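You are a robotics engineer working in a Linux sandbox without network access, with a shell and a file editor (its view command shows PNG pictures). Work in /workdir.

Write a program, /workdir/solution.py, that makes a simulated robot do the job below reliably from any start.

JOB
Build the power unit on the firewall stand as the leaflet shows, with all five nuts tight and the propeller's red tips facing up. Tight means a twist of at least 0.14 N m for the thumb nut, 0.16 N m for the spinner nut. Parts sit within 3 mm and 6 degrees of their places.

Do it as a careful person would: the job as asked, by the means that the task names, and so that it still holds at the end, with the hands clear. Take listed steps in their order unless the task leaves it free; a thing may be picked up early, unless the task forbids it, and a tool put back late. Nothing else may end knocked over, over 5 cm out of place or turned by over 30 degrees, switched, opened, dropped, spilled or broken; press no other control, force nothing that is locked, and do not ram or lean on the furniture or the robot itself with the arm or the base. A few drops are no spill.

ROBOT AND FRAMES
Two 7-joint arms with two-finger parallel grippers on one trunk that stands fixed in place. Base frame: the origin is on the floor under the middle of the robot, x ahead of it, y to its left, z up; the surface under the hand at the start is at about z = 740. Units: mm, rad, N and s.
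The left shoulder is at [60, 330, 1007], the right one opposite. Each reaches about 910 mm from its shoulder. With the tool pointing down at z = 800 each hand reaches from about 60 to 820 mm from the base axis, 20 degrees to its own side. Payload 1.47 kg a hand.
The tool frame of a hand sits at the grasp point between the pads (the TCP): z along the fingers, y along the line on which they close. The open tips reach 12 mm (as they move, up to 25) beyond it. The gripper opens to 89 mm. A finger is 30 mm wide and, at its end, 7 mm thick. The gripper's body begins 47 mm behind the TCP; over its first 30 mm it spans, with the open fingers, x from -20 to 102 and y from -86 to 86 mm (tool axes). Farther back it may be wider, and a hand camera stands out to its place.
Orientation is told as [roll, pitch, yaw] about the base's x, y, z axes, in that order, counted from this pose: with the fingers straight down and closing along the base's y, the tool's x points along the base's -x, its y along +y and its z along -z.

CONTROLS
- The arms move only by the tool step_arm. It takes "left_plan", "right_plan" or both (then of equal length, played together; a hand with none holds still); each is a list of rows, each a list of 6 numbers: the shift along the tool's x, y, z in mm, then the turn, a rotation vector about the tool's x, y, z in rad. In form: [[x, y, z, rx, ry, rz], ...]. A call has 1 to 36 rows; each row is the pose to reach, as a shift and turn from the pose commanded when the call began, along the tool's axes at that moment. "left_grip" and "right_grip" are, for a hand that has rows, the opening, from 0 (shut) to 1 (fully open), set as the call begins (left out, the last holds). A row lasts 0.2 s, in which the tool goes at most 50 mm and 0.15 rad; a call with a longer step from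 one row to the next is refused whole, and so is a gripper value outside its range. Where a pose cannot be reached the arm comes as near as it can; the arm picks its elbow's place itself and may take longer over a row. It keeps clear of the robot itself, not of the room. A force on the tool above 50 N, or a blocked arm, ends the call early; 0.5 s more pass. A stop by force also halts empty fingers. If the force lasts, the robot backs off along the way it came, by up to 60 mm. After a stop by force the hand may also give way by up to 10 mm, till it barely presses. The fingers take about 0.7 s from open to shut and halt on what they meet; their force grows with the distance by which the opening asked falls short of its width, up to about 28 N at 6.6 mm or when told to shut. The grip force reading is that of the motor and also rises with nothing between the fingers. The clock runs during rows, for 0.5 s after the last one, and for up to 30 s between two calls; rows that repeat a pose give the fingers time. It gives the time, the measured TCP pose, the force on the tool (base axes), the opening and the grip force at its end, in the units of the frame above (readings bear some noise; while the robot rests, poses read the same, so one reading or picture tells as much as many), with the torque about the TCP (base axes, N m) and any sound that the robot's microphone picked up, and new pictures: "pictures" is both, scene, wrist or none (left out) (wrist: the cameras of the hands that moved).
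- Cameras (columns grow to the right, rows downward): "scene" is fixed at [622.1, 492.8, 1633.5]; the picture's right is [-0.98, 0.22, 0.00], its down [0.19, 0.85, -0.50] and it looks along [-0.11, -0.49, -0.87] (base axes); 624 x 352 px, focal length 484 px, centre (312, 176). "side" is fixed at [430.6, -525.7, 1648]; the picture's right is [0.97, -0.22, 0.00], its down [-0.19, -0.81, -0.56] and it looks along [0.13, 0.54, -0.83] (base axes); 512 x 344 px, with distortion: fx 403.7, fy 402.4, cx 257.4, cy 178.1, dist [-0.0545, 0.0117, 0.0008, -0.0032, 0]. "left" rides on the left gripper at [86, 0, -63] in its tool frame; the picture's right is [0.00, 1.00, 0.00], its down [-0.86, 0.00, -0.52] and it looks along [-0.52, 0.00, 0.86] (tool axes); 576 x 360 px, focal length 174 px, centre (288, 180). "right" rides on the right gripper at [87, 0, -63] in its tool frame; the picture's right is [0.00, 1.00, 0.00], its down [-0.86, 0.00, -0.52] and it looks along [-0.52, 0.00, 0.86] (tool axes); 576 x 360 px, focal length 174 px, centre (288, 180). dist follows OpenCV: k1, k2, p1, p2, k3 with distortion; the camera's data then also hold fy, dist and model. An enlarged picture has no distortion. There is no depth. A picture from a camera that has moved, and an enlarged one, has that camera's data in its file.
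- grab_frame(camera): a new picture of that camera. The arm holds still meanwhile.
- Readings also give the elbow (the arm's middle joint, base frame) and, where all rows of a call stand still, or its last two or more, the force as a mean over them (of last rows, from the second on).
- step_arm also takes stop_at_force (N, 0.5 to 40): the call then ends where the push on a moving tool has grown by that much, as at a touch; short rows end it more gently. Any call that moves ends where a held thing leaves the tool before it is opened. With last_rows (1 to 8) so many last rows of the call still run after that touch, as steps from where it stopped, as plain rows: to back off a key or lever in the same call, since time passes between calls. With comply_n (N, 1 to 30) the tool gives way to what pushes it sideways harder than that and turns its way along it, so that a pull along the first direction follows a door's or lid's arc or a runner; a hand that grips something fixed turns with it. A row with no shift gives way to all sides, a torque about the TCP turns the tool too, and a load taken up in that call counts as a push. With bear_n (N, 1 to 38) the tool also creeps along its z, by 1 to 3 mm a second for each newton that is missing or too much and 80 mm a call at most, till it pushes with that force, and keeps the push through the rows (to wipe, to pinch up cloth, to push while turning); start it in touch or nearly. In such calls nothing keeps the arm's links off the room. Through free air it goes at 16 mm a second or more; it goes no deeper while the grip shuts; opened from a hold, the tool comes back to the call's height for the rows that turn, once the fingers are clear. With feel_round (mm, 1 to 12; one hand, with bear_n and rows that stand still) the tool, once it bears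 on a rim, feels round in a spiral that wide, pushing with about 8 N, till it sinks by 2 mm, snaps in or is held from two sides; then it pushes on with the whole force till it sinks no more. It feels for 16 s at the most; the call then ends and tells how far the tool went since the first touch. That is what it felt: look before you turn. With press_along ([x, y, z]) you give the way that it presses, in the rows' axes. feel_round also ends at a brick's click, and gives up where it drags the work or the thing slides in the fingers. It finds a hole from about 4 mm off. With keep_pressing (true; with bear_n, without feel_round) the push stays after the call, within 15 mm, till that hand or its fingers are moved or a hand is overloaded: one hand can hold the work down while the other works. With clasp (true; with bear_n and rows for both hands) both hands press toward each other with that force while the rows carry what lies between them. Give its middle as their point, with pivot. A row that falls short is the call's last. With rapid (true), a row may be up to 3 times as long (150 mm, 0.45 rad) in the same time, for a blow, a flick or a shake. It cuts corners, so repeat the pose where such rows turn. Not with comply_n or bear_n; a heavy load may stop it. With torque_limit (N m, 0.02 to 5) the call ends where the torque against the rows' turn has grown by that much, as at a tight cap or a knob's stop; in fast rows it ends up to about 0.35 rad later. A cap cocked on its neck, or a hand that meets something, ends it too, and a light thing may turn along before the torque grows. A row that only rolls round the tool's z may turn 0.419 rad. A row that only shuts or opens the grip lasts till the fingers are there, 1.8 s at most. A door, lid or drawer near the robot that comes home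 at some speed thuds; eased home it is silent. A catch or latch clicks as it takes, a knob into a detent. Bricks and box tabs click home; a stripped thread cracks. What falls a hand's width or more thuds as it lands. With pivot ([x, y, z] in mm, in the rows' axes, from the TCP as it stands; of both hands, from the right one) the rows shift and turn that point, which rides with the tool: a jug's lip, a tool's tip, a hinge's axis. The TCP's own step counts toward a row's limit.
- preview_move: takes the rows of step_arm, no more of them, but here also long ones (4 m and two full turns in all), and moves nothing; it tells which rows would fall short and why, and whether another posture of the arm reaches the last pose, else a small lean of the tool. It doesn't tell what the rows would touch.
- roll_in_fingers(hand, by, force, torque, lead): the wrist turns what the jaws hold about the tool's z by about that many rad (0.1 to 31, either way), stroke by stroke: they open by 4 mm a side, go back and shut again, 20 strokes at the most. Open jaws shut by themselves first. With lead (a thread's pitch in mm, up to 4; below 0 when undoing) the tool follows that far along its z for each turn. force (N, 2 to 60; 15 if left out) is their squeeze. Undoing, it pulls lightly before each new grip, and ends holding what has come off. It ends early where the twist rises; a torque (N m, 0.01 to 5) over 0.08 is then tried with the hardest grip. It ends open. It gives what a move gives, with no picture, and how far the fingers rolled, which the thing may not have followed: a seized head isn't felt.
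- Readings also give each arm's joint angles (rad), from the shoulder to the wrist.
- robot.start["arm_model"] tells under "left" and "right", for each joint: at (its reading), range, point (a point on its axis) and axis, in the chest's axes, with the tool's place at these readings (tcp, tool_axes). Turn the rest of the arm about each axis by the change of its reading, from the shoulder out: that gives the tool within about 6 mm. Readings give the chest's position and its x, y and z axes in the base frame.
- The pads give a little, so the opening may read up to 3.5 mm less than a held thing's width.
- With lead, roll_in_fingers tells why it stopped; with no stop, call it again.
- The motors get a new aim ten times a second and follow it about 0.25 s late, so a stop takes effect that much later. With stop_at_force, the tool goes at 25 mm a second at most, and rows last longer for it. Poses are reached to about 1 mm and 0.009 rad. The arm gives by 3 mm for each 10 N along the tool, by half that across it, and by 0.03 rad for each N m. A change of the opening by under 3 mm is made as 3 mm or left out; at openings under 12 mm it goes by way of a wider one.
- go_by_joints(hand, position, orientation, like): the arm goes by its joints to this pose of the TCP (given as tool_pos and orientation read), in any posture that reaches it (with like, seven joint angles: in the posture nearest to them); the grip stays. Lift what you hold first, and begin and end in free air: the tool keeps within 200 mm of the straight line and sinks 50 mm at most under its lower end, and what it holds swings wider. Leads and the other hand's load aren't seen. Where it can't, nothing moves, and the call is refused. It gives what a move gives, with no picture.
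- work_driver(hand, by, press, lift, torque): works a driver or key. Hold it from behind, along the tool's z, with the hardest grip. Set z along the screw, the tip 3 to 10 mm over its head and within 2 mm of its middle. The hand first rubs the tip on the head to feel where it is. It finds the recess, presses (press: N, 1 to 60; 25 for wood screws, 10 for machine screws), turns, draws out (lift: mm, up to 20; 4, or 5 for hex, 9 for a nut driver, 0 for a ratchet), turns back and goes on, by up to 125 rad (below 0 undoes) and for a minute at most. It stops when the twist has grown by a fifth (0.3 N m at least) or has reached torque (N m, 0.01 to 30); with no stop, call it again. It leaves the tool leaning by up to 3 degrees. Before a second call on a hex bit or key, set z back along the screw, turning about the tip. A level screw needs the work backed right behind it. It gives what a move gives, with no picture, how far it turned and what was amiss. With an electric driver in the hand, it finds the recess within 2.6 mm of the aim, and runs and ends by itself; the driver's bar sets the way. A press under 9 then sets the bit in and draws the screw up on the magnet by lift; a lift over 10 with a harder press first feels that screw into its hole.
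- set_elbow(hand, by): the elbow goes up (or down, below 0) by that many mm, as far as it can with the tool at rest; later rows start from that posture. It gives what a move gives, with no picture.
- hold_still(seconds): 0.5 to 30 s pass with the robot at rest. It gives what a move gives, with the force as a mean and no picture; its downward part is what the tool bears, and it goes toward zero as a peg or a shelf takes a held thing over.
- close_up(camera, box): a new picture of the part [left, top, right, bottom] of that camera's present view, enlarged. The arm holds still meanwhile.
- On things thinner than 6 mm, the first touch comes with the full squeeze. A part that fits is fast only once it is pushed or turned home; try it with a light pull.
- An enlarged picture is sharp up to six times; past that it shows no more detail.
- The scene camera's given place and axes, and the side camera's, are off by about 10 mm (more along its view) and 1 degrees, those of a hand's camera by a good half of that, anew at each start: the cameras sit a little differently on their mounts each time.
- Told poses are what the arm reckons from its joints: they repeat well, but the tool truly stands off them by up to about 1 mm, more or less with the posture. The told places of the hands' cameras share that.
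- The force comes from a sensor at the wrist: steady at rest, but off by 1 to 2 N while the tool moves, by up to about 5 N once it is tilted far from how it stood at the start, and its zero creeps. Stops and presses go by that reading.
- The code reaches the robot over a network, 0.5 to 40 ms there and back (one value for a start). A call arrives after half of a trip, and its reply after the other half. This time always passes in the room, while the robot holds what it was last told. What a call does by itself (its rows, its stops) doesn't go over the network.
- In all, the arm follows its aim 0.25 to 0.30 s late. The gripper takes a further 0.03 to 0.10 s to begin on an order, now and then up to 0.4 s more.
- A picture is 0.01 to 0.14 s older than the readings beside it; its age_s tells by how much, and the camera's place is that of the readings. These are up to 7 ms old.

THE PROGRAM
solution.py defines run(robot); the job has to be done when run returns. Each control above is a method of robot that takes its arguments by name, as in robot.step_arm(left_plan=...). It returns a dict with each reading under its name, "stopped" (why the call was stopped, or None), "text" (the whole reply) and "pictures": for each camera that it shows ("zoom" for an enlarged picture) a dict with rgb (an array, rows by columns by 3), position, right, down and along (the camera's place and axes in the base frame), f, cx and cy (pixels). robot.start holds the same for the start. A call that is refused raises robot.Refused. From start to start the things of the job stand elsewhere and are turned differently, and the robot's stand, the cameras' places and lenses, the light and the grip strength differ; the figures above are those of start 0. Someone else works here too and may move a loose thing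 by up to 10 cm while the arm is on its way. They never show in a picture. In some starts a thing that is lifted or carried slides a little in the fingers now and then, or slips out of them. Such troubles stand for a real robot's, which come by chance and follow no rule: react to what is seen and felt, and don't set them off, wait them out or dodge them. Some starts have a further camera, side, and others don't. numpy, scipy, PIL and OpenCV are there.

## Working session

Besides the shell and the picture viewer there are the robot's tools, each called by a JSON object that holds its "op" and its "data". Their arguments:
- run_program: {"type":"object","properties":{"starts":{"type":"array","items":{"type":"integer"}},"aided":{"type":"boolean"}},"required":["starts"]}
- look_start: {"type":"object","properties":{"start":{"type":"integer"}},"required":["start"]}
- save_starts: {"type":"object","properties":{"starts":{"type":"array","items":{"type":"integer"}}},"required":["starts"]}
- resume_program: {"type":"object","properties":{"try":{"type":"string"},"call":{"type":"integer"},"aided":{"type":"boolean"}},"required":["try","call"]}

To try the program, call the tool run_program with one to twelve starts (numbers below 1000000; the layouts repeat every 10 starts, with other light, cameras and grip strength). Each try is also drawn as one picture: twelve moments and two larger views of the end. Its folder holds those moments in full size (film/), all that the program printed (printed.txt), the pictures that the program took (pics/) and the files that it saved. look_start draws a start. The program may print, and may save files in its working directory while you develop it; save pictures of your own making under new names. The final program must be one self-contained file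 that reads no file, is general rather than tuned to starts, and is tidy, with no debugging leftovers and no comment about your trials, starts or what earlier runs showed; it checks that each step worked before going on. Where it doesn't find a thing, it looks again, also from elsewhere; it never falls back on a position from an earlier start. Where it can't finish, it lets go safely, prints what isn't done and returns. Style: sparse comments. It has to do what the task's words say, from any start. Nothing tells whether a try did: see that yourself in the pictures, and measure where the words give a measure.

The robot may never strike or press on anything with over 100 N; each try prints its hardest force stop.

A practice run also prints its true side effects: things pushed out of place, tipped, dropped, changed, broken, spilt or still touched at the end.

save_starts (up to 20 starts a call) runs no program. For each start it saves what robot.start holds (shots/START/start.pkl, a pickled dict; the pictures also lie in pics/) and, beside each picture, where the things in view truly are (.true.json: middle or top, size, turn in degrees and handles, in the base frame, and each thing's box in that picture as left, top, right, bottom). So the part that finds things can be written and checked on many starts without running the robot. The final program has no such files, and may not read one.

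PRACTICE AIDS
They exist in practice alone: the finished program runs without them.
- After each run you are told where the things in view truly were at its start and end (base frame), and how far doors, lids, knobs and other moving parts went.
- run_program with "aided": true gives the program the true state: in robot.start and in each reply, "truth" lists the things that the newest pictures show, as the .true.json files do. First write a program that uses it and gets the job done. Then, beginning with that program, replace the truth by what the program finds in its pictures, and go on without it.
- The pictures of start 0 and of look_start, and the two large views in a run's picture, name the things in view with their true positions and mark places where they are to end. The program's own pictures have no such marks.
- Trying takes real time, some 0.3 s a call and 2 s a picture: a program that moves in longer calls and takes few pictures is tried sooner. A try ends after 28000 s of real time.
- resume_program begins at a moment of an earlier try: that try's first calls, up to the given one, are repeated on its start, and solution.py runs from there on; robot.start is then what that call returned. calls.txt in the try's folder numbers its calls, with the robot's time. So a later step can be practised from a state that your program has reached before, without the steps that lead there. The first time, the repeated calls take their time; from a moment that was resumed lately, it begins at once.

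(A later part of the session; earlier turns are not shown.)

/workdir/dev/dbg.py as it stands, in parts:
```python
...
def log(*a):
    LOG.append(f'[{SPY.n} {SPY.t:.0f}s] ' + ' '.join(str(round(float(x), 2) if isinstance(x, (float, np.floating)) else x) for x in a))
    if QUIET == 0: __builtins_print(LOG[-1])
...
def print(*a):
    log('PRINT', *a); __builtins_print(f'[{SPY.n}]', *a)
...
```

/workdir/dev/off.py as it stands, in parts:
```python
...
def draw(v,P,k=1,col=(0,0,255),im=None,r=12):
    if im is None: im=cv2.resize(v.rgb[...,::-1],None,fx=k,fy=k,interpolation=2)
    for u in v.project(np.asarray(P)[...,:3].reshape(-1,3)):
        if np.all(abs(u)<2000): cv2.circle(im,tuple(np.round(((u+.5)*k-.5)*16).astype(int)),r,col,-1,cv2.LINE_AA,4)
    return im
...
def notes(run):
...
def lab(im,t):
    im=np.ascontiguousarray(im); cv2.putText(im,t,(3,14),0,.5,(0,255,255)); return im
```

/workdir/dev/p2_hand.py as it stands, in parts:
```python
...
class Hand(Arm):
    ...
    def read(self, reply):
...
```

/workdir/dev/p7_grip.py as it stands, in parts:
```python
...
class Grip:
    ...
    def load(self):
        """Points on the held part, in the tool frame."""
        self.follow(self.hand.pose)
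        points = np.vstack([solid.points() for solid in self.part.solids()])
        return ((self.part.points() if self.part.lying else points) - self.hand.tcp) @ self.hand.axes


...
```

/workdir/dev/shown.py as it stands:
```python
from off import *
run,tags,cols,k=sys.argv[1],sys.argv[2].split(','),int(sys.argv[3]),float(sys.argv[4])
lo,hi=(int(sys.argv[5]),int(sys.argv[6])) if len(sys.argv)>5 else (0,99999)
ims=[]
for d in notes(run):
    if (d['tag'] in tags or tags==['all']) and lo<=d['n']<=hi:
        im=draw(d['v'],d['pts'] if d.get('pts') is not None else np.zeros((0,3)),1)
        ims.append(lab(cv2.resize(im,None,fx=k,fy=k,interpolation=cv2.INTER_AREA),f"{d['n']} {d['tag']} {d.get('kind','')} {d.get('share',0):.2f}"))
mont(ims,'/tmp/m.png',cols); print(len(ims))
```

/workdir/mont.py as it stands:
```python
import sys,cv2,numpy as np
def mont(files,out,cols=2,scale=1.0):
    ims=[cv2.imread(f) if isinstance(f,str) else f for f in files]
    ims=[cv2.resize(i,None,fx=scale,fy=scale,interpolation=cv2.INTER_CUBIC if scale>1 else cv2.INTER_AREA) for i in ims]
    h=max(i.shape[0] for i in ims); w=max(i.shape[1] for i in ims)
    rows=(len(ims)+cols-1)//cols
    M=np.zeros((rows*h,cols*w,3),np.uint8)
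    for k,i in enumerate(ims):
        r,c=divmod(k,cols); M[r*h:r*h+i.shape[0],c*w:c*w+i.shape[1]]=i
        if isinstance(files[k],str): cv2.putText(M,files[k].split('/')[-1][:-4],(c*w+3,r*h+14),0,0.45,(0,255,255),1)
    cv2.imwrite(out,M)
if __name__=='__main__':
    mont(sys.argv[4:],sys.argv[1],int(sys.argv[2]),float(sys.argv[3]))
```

```bash
cd /workdir/runs && grep -A200 "stroke right \[739" 011_start46/log.txt | grep " st " | cut -c1-150 | head -8; grep -A30 "stroke left \[695" 011_start46/log.txt | grep " st " | cut -c1-150 | head -16;  grep -A30 "stroke right \[ 732.4" 011_start49/log.txt | grep -E " st | tw " | cut -c1-150 | head -30; python3 - <<'E'
import pickle,numpy as np
np.set_printoptions(precision=3,suppress=True,linewidth=200)
C=pickle.load(open('011_start46/calls.pkl','rb'))
print(C[372][2]['stopped'])
for i in list(range(1290,1297)):
    n,k,r=C[i]
    if n=='close_up': continue
    print(i+1,n[:4],r['time_s'],k.get('right_plan',''),k.get('right_grip',''),r['right_tool_pos'],r['right_orientation'],r['right_force'],r['right_ft_torque'],r['right_opening'],(r['stopped'] or '')[:40])
E
```

```text
[1292 1951s]   st 0.33 0.01 [-0.4 -0.5  1.2] 26.7 -0.81 stopped in row 16 (right hand): the torque grew by the amount asked; t
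[1322 1986s]   st 0.67 -0.03 [0.2 0.  1.4] 25.7 -0.77 stopped in row 16 (right hand): the torque grew by the amount asked; t
[1352 2020s]   st 0.98 -0.0 [ 3.4 -0.5  0.7] 25.1 -0.73 stopped in row 15 (right hand): the torque grew by the amount asked; t
[1382 2055s]   st 1.29 -0.04 [ 7.9 -0.3  1.2] 25.1 -0.71 stopped in row 15 (right hand): the torque grew by the amount asked; t
[1412 2090s]   st 1.57 -0.02 [ 4.2 -2.   1.6] 25.7 -0.63 stopped in row 13 (right hand): the torque grew by the amount asked; t
[1442 2126s]   st 1.9 -0.04 [ 1.2 -0.3  1.3] 25.7 -0.62 stopped in row 16 (right hand): the torque grew by the amount asked; t
[1472 2160s]   st 2.23 -0.04 [ 0.4 -0.3  1.2] 25.7 -0.56 stopped in row 16 (right hand): the torque grew by the amount asked; t
[1502 2194s]   st 2.52 -0.03 [6.4 0.  1.5] 25.7 -0.45 stopped in row 14 (right hand): the torque grew by the amount asked; t
[820 1155s]   st 0.46 -0.01 [ 0.9  0.  -1.4] 18.3 0.62 
[823 1167s]   st 0.91 0.01 [ 3.7 -1.9  2.4] 19.5 0.65 
[826 1178s]   st 1.37 -0.05 [ 6.2 -2.6 -4.8] 18.9 0.63 
[829 1190s]   st 1.83 -0.02 [ 3.3 -1.   2.1] 19.5 0.63 
[832 1201s]   st 2.28 -0.01 [ 6.2 -0.5 -4.1] 19.5 0.62 
[835 1213s]   st 2.74 -0.01 [ 3.6 -0.5  1.7] 18.3 0.61 
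[838 1224s]   st 3.2 -0.01 [ 4.9 -0.4 -6.3] 19.5 0.6 
[841 1236s]   st 3.65 -0.04 [1.9 1.7 2.5] 18.9 0.57 
[844 1247s]   st 4.11 -0.03 [ 4.7 -0.8  0.2] 19.5 0.58 
[847 1258s]   st 4.57 -0.02 [ 4.9 -1.3  1.5] 20.1 0.56 
[850 1270s]   st 5.02 -0.02 [ 6.2 -1.5  0.3] 18.3 0.54 
[853 1281s]   st 5.48 -0.04 [ 3.  -1.5  0.4] 19.5 0.53 
[856 1293s]   st 5.94 0.0 [ 4.  -1.   0.5] 19.5 0.51 
[859 1301s]   st 6.1 -0.16 [-0.3 -0.4  1.3] 18.3 0.09 stopped in row 8 (left hand): the torque grew by the amount asked; the
[968 1428s]   st 0.45 0.02 [-1.8  2.7  0.5] 18.3 -0.62 
[971 1439s]   st 0.89 0.03 [-2.9  1.9  0.6] 20.1 -0.61 
[209 293s]   st 0.38 0.03 [ 1.1 -2.6 -4.4] 20.0 -0.29 
[212 304s]   st 0.76 0.03 [ 2.7 -0.6  1.6] 18.3 -0.24 
[215 310s]   st 0.85 -0.06 [0.6 0.5 0.7] 18.3 0.02 stopped in row 6 (right hand): the torque grew by the amount asked; th
[243 338s]   tw [0.01 0.   0.01 0.01 0.02 0.01 0.02] [ 732. -107.  834.] y-158
[245 344s]   st 1.23 -0.01 [ 3.3 -0.6  0.3] 18.8 -0.22 
[248 353s]   st 1.61 0.03 [ 4.7 -1.8  0.4] 18.3 -0.18 
[251 363s]   st 1.99 0.01 [ 9.4 -0.8  0.2] 18.3 -0.16 
[254 374s]   st 2.37 0.02 [ 6.  -0.3  0.3] 18.3 -0.15 
[257 387s]   st 2.75 0.06 [10.6 -0.5  0.3] 18.3 -0.13 
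[260 397s]   st 3.12 0.04 [10.1  0.   0.3] 18.3 -0.12 
[263 404s]   st 3.17 -0.05 [2.2 0.9 0.4] 19.7 0.19 stopped in row 3 (right hand): the torque grew by the amount asked; th
[291 431s]   tw [-0.01  0.01 -0.01  0.01  0.    0.   -0.01] [ 732. -107.  833.] y-79
[293 437s]   st 3.55 0.0 [ 2.5 -0.9  0.2] 20.0 -0.12 
[296 447s]   st 3.93 -0.01 [ 3.2 -1.2  0.3] 18.8 -0.11 
[299 457s]   st 4.31 0.02 [ 9.6 -0.8  0.5] 18.3 -0.11 
[302 467s]   st 4.69 0.03 [9.5 0.6 0.1] 18.3 -0.11 
[305 477s]   st 5.07 0.04 [14.4  2.3  0.3] 18.3 -0.1 
[308 487s]   st 5.45 0.03 [13.3  1.4  0.3] 18.3 -0.1 
[311 497s]   st 5.83 0.01 [15.1  2.9  0.2] 18.3 -0.11 
[314 508s]   st 6.2 -0.01 [17.   3.   0.2] 18.3 -0.1 
[317 519s]   st 6.58 0.04 [16.5  2.5  0.2] 18.3 -0.1 
[320 530s]   st 6.96 0.02 [15.3  3.7  0.4] 18.3 -0.1 
[323 541s]   st 7.34 -0.0 [14.1  3.   0.1] 18.3 -0.1 
[326 552s]   st 7.72 -0.02 [4.3 3.7 0.6] 19.7 -0.09 
[329 559s]   st 7.78 -0.13 [1.  0.9 0.4] 18.3 0.2 stopped in row 4 (right hand): the torque grew by the amount asked; th
[357 586s]   tw [ 0.01 -0.01 -0.01 -0.05  0.05  0.13  0.15] [ 732. -107.  830.] y-212
[384 613s]   tw [ 0.08  0.01  0.02 -0.   -0.03  0.03  0.11] [ 732. -107.  830.] y-212
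[411 639s]   tw [ 0.07  0.04 -0.01 -0.02 -0.04 -0.03  0.15] [ 732. -107.  830.] y-212
stopped in row 5 (left hand): the torque grew by the amount asked; the commanded pose is now the measured one
1291 step 1946.7 (1, array([ 0.   ,  0.   ,  0.   ,  0.004, -0.   ,  0.002])) 0.0 [740.4, -6.9, 932.0] [0.005, 0.498, -1.639] [3.1, 0.3, 1.1] [-0.12, 0.12, 0.05] 26.7 
1292 step 1950.6 (16, array([ 8.356, -6.5  ,  5.668, -1.002, -0.003,  1.844]))  [734.9, 4.4, 931.6] [-0.002, 0.496, 2.551] [-0.4, -0.5, 1.2] [0.13, -0.07, 0.08] 26.7 stopped in row 16 (right hand): the torq
1293 step 1955.4 (17, array([ 8.656,  6.652,  5.372,  0.998,  0.001, -1.838])) 0.3887640449438202 [738.9, -6.0, 930.2] [-0.002, 0.498, -1.642] [1.0, 0.6, 0.6] [-0.14, 0.15, 0.07] 34.7 
1294 hold 1956.4   [739.0, -6.1, 930.3] [0.0, 0.498, -1.642] [0.8, 0.8, 0.5] [-0.15, 0.14, 0.06] 34.7 
1295 hold 1957.4   [739.0, -6.1, 930.3] [0.0, 0.498, -1.642] [0.6, 0.5, 0.6] [-0.12, 0.1, 0.05] 34.7 
1296 hold 1958.4   [739.0, -6.1, 930.3] [0.0, 0.498, -1.642] [0.8, 0.6, 0.7] [-0.14, 0.13, 0.05] 34.7 
1297 step 1959.3 (1, array([ 0.,  0.,  0., -0.,  0., -0.])) 0.0 [740.4, -6.4, 930.7] [0.003, 0.499, -1.642] [4.1, 1.3, 0.7] [-0.13, 0.06, 0.03] 26.4 
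```

```bash
cd /workdir/dev && python3 shown.py 011_start46 nut,held,locate 7 0.36 1100 1900
```

```text
37
```

View /tmp/m.png

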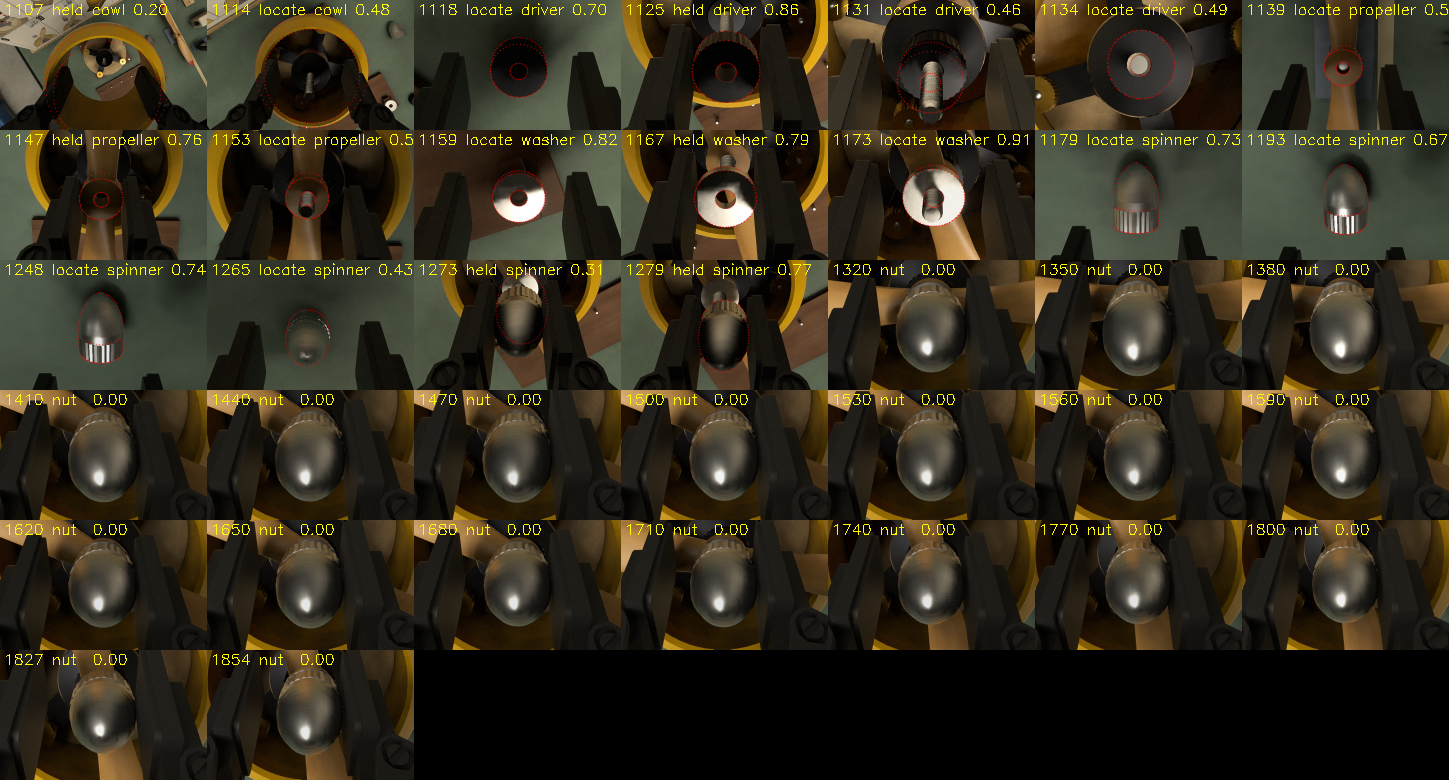

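```bash
cd /workdir/runs && cat > /workdir/dev/t_stats.py <<'E'
import re,sys,glob,collections,numpy as np
np.set_printoptions(precision=2,suppress=True,linewidth=200)
S=collections.defaultdict(list)
for f in sorted(glob.glob(f'/workdir/runs/{sys.argv[1]}_start*/log.txt')):
    s=f.split('start')[1].split('/')[0]
    for l in open(f):
        m=re.match(r'\[(\d+) \d+s\] (seen|held|sits) (\w+) .* ([\d.]+|\[[\d. ]+\]) ERR \[([^\]]*)\] t(\d+)',l)
        if m:
            e=np.array(m[5].split(),float); sc=float(m[4].strip('[]'))
            if m[2]=='held': sc=float(l.split('] ')[2].split()[1])
            S[m[2],m[3]].append((sc,np.hypot(*e[:2]),abs(e[2]),int(m[6]),s,m[1]))
for k in sorted(S):
    A=np.array([a[:4] for a in S[k]]); w=S[k][A[:,1].argmax()]; lo=S[k][A[:,0].argmin()]
    print(*k,len(A),'score min/med',A[:,0].min(),np.median(A[:,0]).round(2),lo[4:],'xy med/max',np.median(A[:,1]).round(1),A[:,1].max().round(1),w[4:],'z',A[:,2].max(),'tilt',A[:,3].max())
E
python3 ../dev/t_stats.py 011; grep -E "feel|NOT|slip |travel|\] down|survey|make room" 011_start4*/log.txt | cut -c10-150 | grep -v -E "survey ([0-9]+) of \1 "
```

```text
held controller 10 score min/med 0.65 0.78 ('41', '260') xy med/max 1.3 2.3 ('42', '89') z 1.9 tilt 1.0
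held cowl 1 score min/med 0.2 0.2 ('46', '1107') xy med/max 4.8 4.8 ('46', '1107') z 0.0 tilt 0.0
held driver 1 score min/med 0.86 0.86 ('46', '1125') xy med/max 1.3 1.3 ('46', '1125') z 0.0 tilt 0.0
held motor 10 score min/med 0.23 0.62 ('41', '398') xy med/max 1.4 4.1 ('41', '398') z 0.7 tilt 1.0
held nut 17 score min/med 0.49 0.65 ('41', '416') xy med/max 1.4 2.3 ('40', '204') z 0.7 tilt 2.0
held propeller 1 score min/med 0.76 0.76 ('46', '1147') xy med/max 0.1 0.1 ('46', '1147') z 0.2 tilt 0.0
held spinner 2 score min/med 0.31 0.54 ('46', '1273') xy med/max 3.6 6.7 ('46', '1273') z 0.6 tilt 1.0
held standoff 40 score min/med 0.35 0.79 ('45', '124') xy med/max 1.3 3.0 ('45', '124') z 0.7 tilt 1.0
held washer 1 score min/med 0.79 0.79 ('46', '1167') xy med/max 0.7 0.7 ('46', '1167') z 0.1 tilt 1.0
seen controller 13 score min/med 0.76 0.89 ('44', '83') xy med/max 1.6 2.3 ('49', '83') z 0.1 tilt 0.0
seen cowl 1 score min/med 0.54 0.54 ('46', '1099') xy med/max 0.9 0.9 ('46', '1099') z 0.0 tilt 0.0
seen driver 2 score min/med 0.7 0.77 ('46', '1118') xy med/max 0.7 0.9 ('43', '98') z 0.0 tilt 0.0
seen motor 10 score min/med 0.66 0.68 ('41', '390') xy med/max 1.3 2.2 ('42', '171') z 0.0 tilt 0.0
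seen nut 17 score min/med 0.67 0.84 ('46', '192') xy med/max 1.3 2.0 ('47', '189') z 0.0 tilt 0.0
seen propeller 1 score min/med 0.5 0.5 ('46', '1139') xy med/max 0.6 0.6 ('46', '1139') z 0.0 tilt 0.0
seen spinner 4 score min/med 0.43 0.7 ('46', '1265') xy med/max 0.5 0.6 ('46', '1193') z 1.2 tilt 107.0
seen standoff 44 score min/med 0.06 0.92 ('41', '328') xy med/max 1.2 70.8 ('41', '328') z 0.1 tilt 0.0
seen washer 1 score min/med 0.82 0.82 ('46', '1159') xy med/max 0.4 0.4 ('46', '1159') z 0.0 tilt 0.0
sits controller 10 score min/med 0.79 0.83 ('47', '95') xy med/max 1.3 2.3 ('48', '97') z 0.0 tilt 0.0
sits cowl 1 score min/med 0.48 0.48 ('46', '1114') xy med/max 0.2 0.2 ('46', '1114') z 0.0 tilt 0.0
sits driver 2 score min/med 0.46 0.48 ('46', '1131') xy med/max 0.8 0.8 ('46', '1131') z 0.0 tilt 0.0
sits motor 10 score min/med 0.66 0.7 ('46', '186') xy med/max 1.3 2.7 ('45', '206') z 0.0 tilt 0.0
sits propeller 1 score min/med 0.52 0.52 ('46', '1153') xy med/max 0.2 0.2 ('46', '1153') z 0.0 tilt 0.0
sits standoff 40 score min/med 0.52 0.82 ('44', '136') xy med/max 1.4 2.8 ('42', '129') z 0.0 tilt 0.0
sits washer 1 score min/med 0.91 0.91 ('46', '1173') xy med/max 0.8 0.8 ('46', '1173') z 0.0 tilt 0.0
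40/log.txt:[629 1001s] travel: short stopped in row 2 (right hand): the force on the tool passed its limit at 66 N (the readings are from aft
40/log.txt:[738 1117s] travel: short stopped in row 3 (right hand): the held thing left the tool; the commanded pose is now the measured one 
41/log.txt:[78 72s] make room standoff [ 791.71 -114.53  740.  ]
41/log.txt:[142 180s] travel: short stopped (right hand): the held thing left the tool; the commanded pose is now the measured one [609.8   3
41/log.txt:[192 240s] travel: short stopped in row 1 (right hand): the held thing left the tool; the commanded pose is now the measured one [
41/log.txt:[380 486s]   feel [-1.33  1.81] [-1.04  2.84  5.1 ] -0.02 it sank and bears again, or is held from two sides; the commanded pose i
41/log.txt:[672 953s] travel: short stopped in row 3 (right hand): the held thing left the tool; the commanded pose is now the measured one [
41/log.txt:[934 1375s] travel: short stopped in row 3 (right hand): the force on the tool passed its limit at 50 N (the readings are from aft
42/log.txt:[202 291s]   feel [-0.46  0.7 ] [-2.01  1.55  3.73] 4.68 it sank and bears again, or is held from two sides; the commanded pose is
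43/log.txt:[78 71s] make room standoff [793.7   98.71 740.  ]
43/log.txt:[92 122s] make room driver [ 805.84 -122.48  740.  ]
43/log.txt:[124 192s]   feel [-1.89  0.86] [0.47 0.3  7.44] -1.75  it sank and bears again, or is held from two sides; the commanded pose is 
43/log.txt:[833 1625s] travel: short stopped in row 3 (right hand): the force on the tool passed its limit at 50 N (the readings are from aft
45/log.txt:[78 72s] make room standoff [816.52 -86.27 740.  ]
45/log.txt:[128 180s]   feel [-3.57 -0.84] [ 1.24 -0.01  7.18] 27.87  it sank and bears again, or is held from two sides; the commanded pose 
45/log.txt:[130 191s]   feel [-3.87 -2.44] [-0.57 -1.11  6.22] -0.49  it sank and bears again, or is held from two sides; the commanded pose 
45/log.txt:[698 1174s]   feel [-0.19 -0.12] [-1.88 -0.94  7.07] 4.32  it sank and bears again, or is held from two sides; the commanded pose 
45/log.txt:[761 1299s] travel: short stopped in row 3 (right hand): the held thing left the tool; the commanded pose is now the measured one 
45/log.txt:[867 1461s] travel: short stopped in row 3 (right hand): the held thing left the tool; the commanded pose is now the measured one 
46/log.txt:[959 1411s]   feel [-0.08 -0.51] [-2.37 -1.77  7.51] 4.09  it sank and bears again, or is held from two sides; the commanded pose 
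46/log.txt:[1277 1926s]   feel [-0.18 -3.06] [-0.05  0.51  8.04] 14.17 
46/log.txt:[1855 2589s] travel: none [736.     2.1  946.3   -1.64   0.5 ] [ 390.   -389.9  1027.     -3.32    0.  ] 0
46/log.txt:    self.travel(hand, np.r_[hand.parking, hand.outward(hand.parking), 0])
46/log.txt:  File "solution.py", line 885, in travel
47/log.txt:[765 1485s] travel: short stopped in row 3 (right hand): the held thing left the tool; the commanded pose is now the measured one 
48/log.txt:[1078 1940s] travel: short stopped in row 3 (right hand): the force on the tool passed its limit at 50 N (the readings are from af
49/log.txt:[162 225s]   feel [1.16 0.77] [-1.23 -0.18  6.22] -1.7  it sank and bears again, or is held from two sides; the commanded pose is 
49/log.txt:[200 277s]   feel [ 0.66 -0.33] [ 0.15 -0.01  7.19] 3.7  it sank and bears again, or is held from two sides; the commanded pose is
49/log.txt:[427 667s]   feel [-1.81 -0.21] [-0.89 -0.49  7.2 ] 3.69  it sank and bears again, or is held from two sides; the commanded pose i
```

```bash
cd /workdir/dev && python3 - <<'E'
exec(open('off.py').read())
N=notes('011_start46')
ims=[]
for d in N:
    if d['tag'] in('held','locate') and (d['kind']=='cowl' or d['n'] in (1265,1273,1279)):
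        im=draw(d['v'],d['pts'],1); ims.append(lab(cv2.resize(im,None,fx=.85,fy=.85,interpolation=3),f"{d['n']} {d['share']:.2f}"))
mont(ims,'/tmp/m.png',3)
E
```

```text
(no output)
```

View /tmp/m.png

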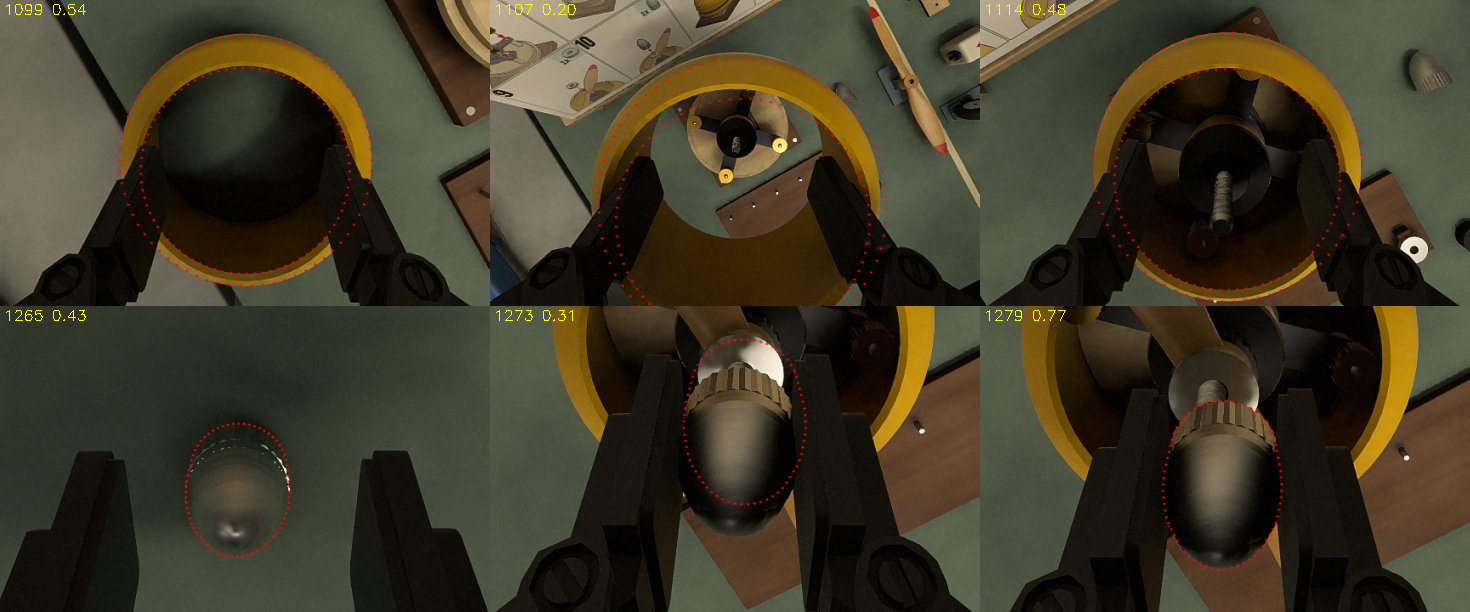

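```bash
cd /workdir/dev && grep -E "^\[(39[0-9]|40[0-5]) " ../runs/011_start41/log.txt | cut -c1-170; grep -E "^\[(11[5-9]|12[0-9]|13[0-5]) " ../runs/011_start45/log.txt | cut -c1-170; grep -E "^\[(1[0-9][0-9]|2[0-6][0-9]) " ../runs/011_start41/log.txt | cut -c1-190; python3 - <<'E'
exec(open('off.py').read())
ims=[]
for run,ns in (('41',(390,398,260)),('45',(124,)),('40',(204,)),('42',(89,))):
  for d in notes('011_start'+run):
    if d['tag'] in('held','locate') and d['n'] in ns:
        im=draw(d['v'],d['pts'],1); ims.append(lab(cv2.resize(im,None,fx=.85,fy=.85,interpolation=3),f"{run} {d['n']} {d['share']:.2f}"))
mont(ims,'/tmp/m.png',3)
E
```

```text
[390 499s] seen motor right [ 741.92 -229.6   791.15    3.32    0.2 ] [-0.22  0.01 -0.  ] 0.66 ERR [-0.7  1.3 -0. ] t0 y1
[393 506s] shut 49.2 26.2 [-2.3  0.   1.7]
[398 511s] held motor [0. 0. 0.] 0.11 0.23 0.17 [0.43] ERR [-3.7 -1.7  0.4] t0 y-0
[401 516s]   down [1.14 0.03] [-0.7 -0.7 -0.6] 0.3 False
[404 518s] sits motor [-0.03  0.83 -0.  ] -0.04 0.71 ERR [-0.7  0.   0. ] t0 y0
[116 155s] seen standoff right [549.73 129.28 778.59   3.84   0.35] [-0.06  0.02  0.  ] 0.94 ERR [0.7 0.4 0. ] t0
[119 160s] shut 13.6 27.5 [0.1 0.4 0.8]
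[124 166s] held standoff [-4.29  0.21 -1.55] 0.11 0.35 0.27 [0.51] ERR [-2.6 -1.4  0.1] t1
[127 170s]   down [0.43 0.46] [0.1 0.3 0.7] 41.9 True
[128 180s]   feel [-3.57 -0.84] [ 1.24 -0.01  7.18] 27.87  it sank and bears again, or is held from two sides; the commanded pose is now t
[129 181s]   down [-2.97 -1.34] [ 0.  -0.3  0.6] 27.75 True
[130 191s]   feel [-3.87 -2.44] [-0.57 -1.11  6.22] -0.49  it sank and bears again, or is held from two sides; the commanded pose is now t
[131 192s]   down [-3.77 -2.44] [0.4 0.2 0.9] -0.49 False
[134 194s] sits standoff [-0.74 -0.2   0.  ] -0.0 0.84 ERR [1.8 1.7 0. ] t0
[132 147s] survey 15 of 15 boar88(518,-87,740) rest80(556,-342,740) cont89(403,77,740) prop87(557,-342,762) moto78(746,-229,740) cowl73(708,147,740) nut95(363,-62,740) stan94(537,236,740) nu
[137 172s] seen controller right [403.42  77.03 768.47  -2.79   0.  ] [ 0.09  0.69 -0.  ] 0.88 ERR [-0.3  0.9 -0. ] t0 y0
[140 177s] shut 54.8 27.5 [-0.6 -0.2  2.8]
[142 180s] travel: short stopped (right hand): the held thing left the tool; the commanded pose is now the measured one [609.8   32.   879.4   -3.02  -0.  ] [689.41 -48.97 843.2   -3.14  -0.
[142 180s] PRINT controller: the part slipped
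[182 207s] survey 15 of 15 boar89(518,-87,740) rest80(557,-342,740) cont90(587,-23,740) prop87(557,-342,762) moto79(746,-229,740) cowl71(708,147,740) stan96(537,237,740) nut95(363,-62,740) n
[187 234s] seen controller right [586.57 -23.2  768.47  -0.02   0.  ] [ 0.34  0.38 -0.  ] 0.93 ERR [-0.9  1.3 -0. ] t0 y0
[190 238s] shut 54.8 26.2 [0.2 0.4 1.8]
[192 240s] travel: short stopped in row 1 (right hand): the held thing left the tool; the commanded pose is now the measured one [582.9  -22.1  796.8   -0.01   0.  ] [690.15 -48.97 842.8   -
[192 240s] PRINT controller: the part slipped
[233 267s] survey 15 of 15 boar89(518,-87,740) rest81(556,-342,740) cont88(583,-22,740) prop87(557,-342,762) moto77(746,-229,740) cowl73(708,147,740) stan96(537,236,740) nut95(363,-62,740) n
[238 293s] seen controller right [578.63 -22.61 771.01   3.3    0.2 ] [ 0.28  0.43 -0.  ] 0.79 ERR [-0.6  1.6 -0. ] t0 y0
[241 298s] shut 55.2 26.9 [-0.31 -0.43  0.45]
[249 308s] set down controller [376.03  32.86 771.01   3.49   0.2 ] None
[253 314s] seen controller right [379.46  35.4  768.38   0.35   0.  ] [-0.36  1.07  0.  ] 0.91 ERR [-0.9  1.5 -0.1] t0 y0
[256 319s] shut 54.8 26.7 [-0.2 -0.3  0.1]
[260 327s] held controller [ 0.06 -0.73 -0.  ] 0.17 0.65 0.65 [0.88] ERR [-0.2  1.4 -0.2] t0 y0
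[263 330s]   down [0.75 0.2 ] [ 0.  -0.2  0.6] -0.19 False
[266 332s] sits controller [ 0.55  0.36 -0.  ] -0.31 0.82 ERR [-0.7  1.   0. ] t0 y0
```

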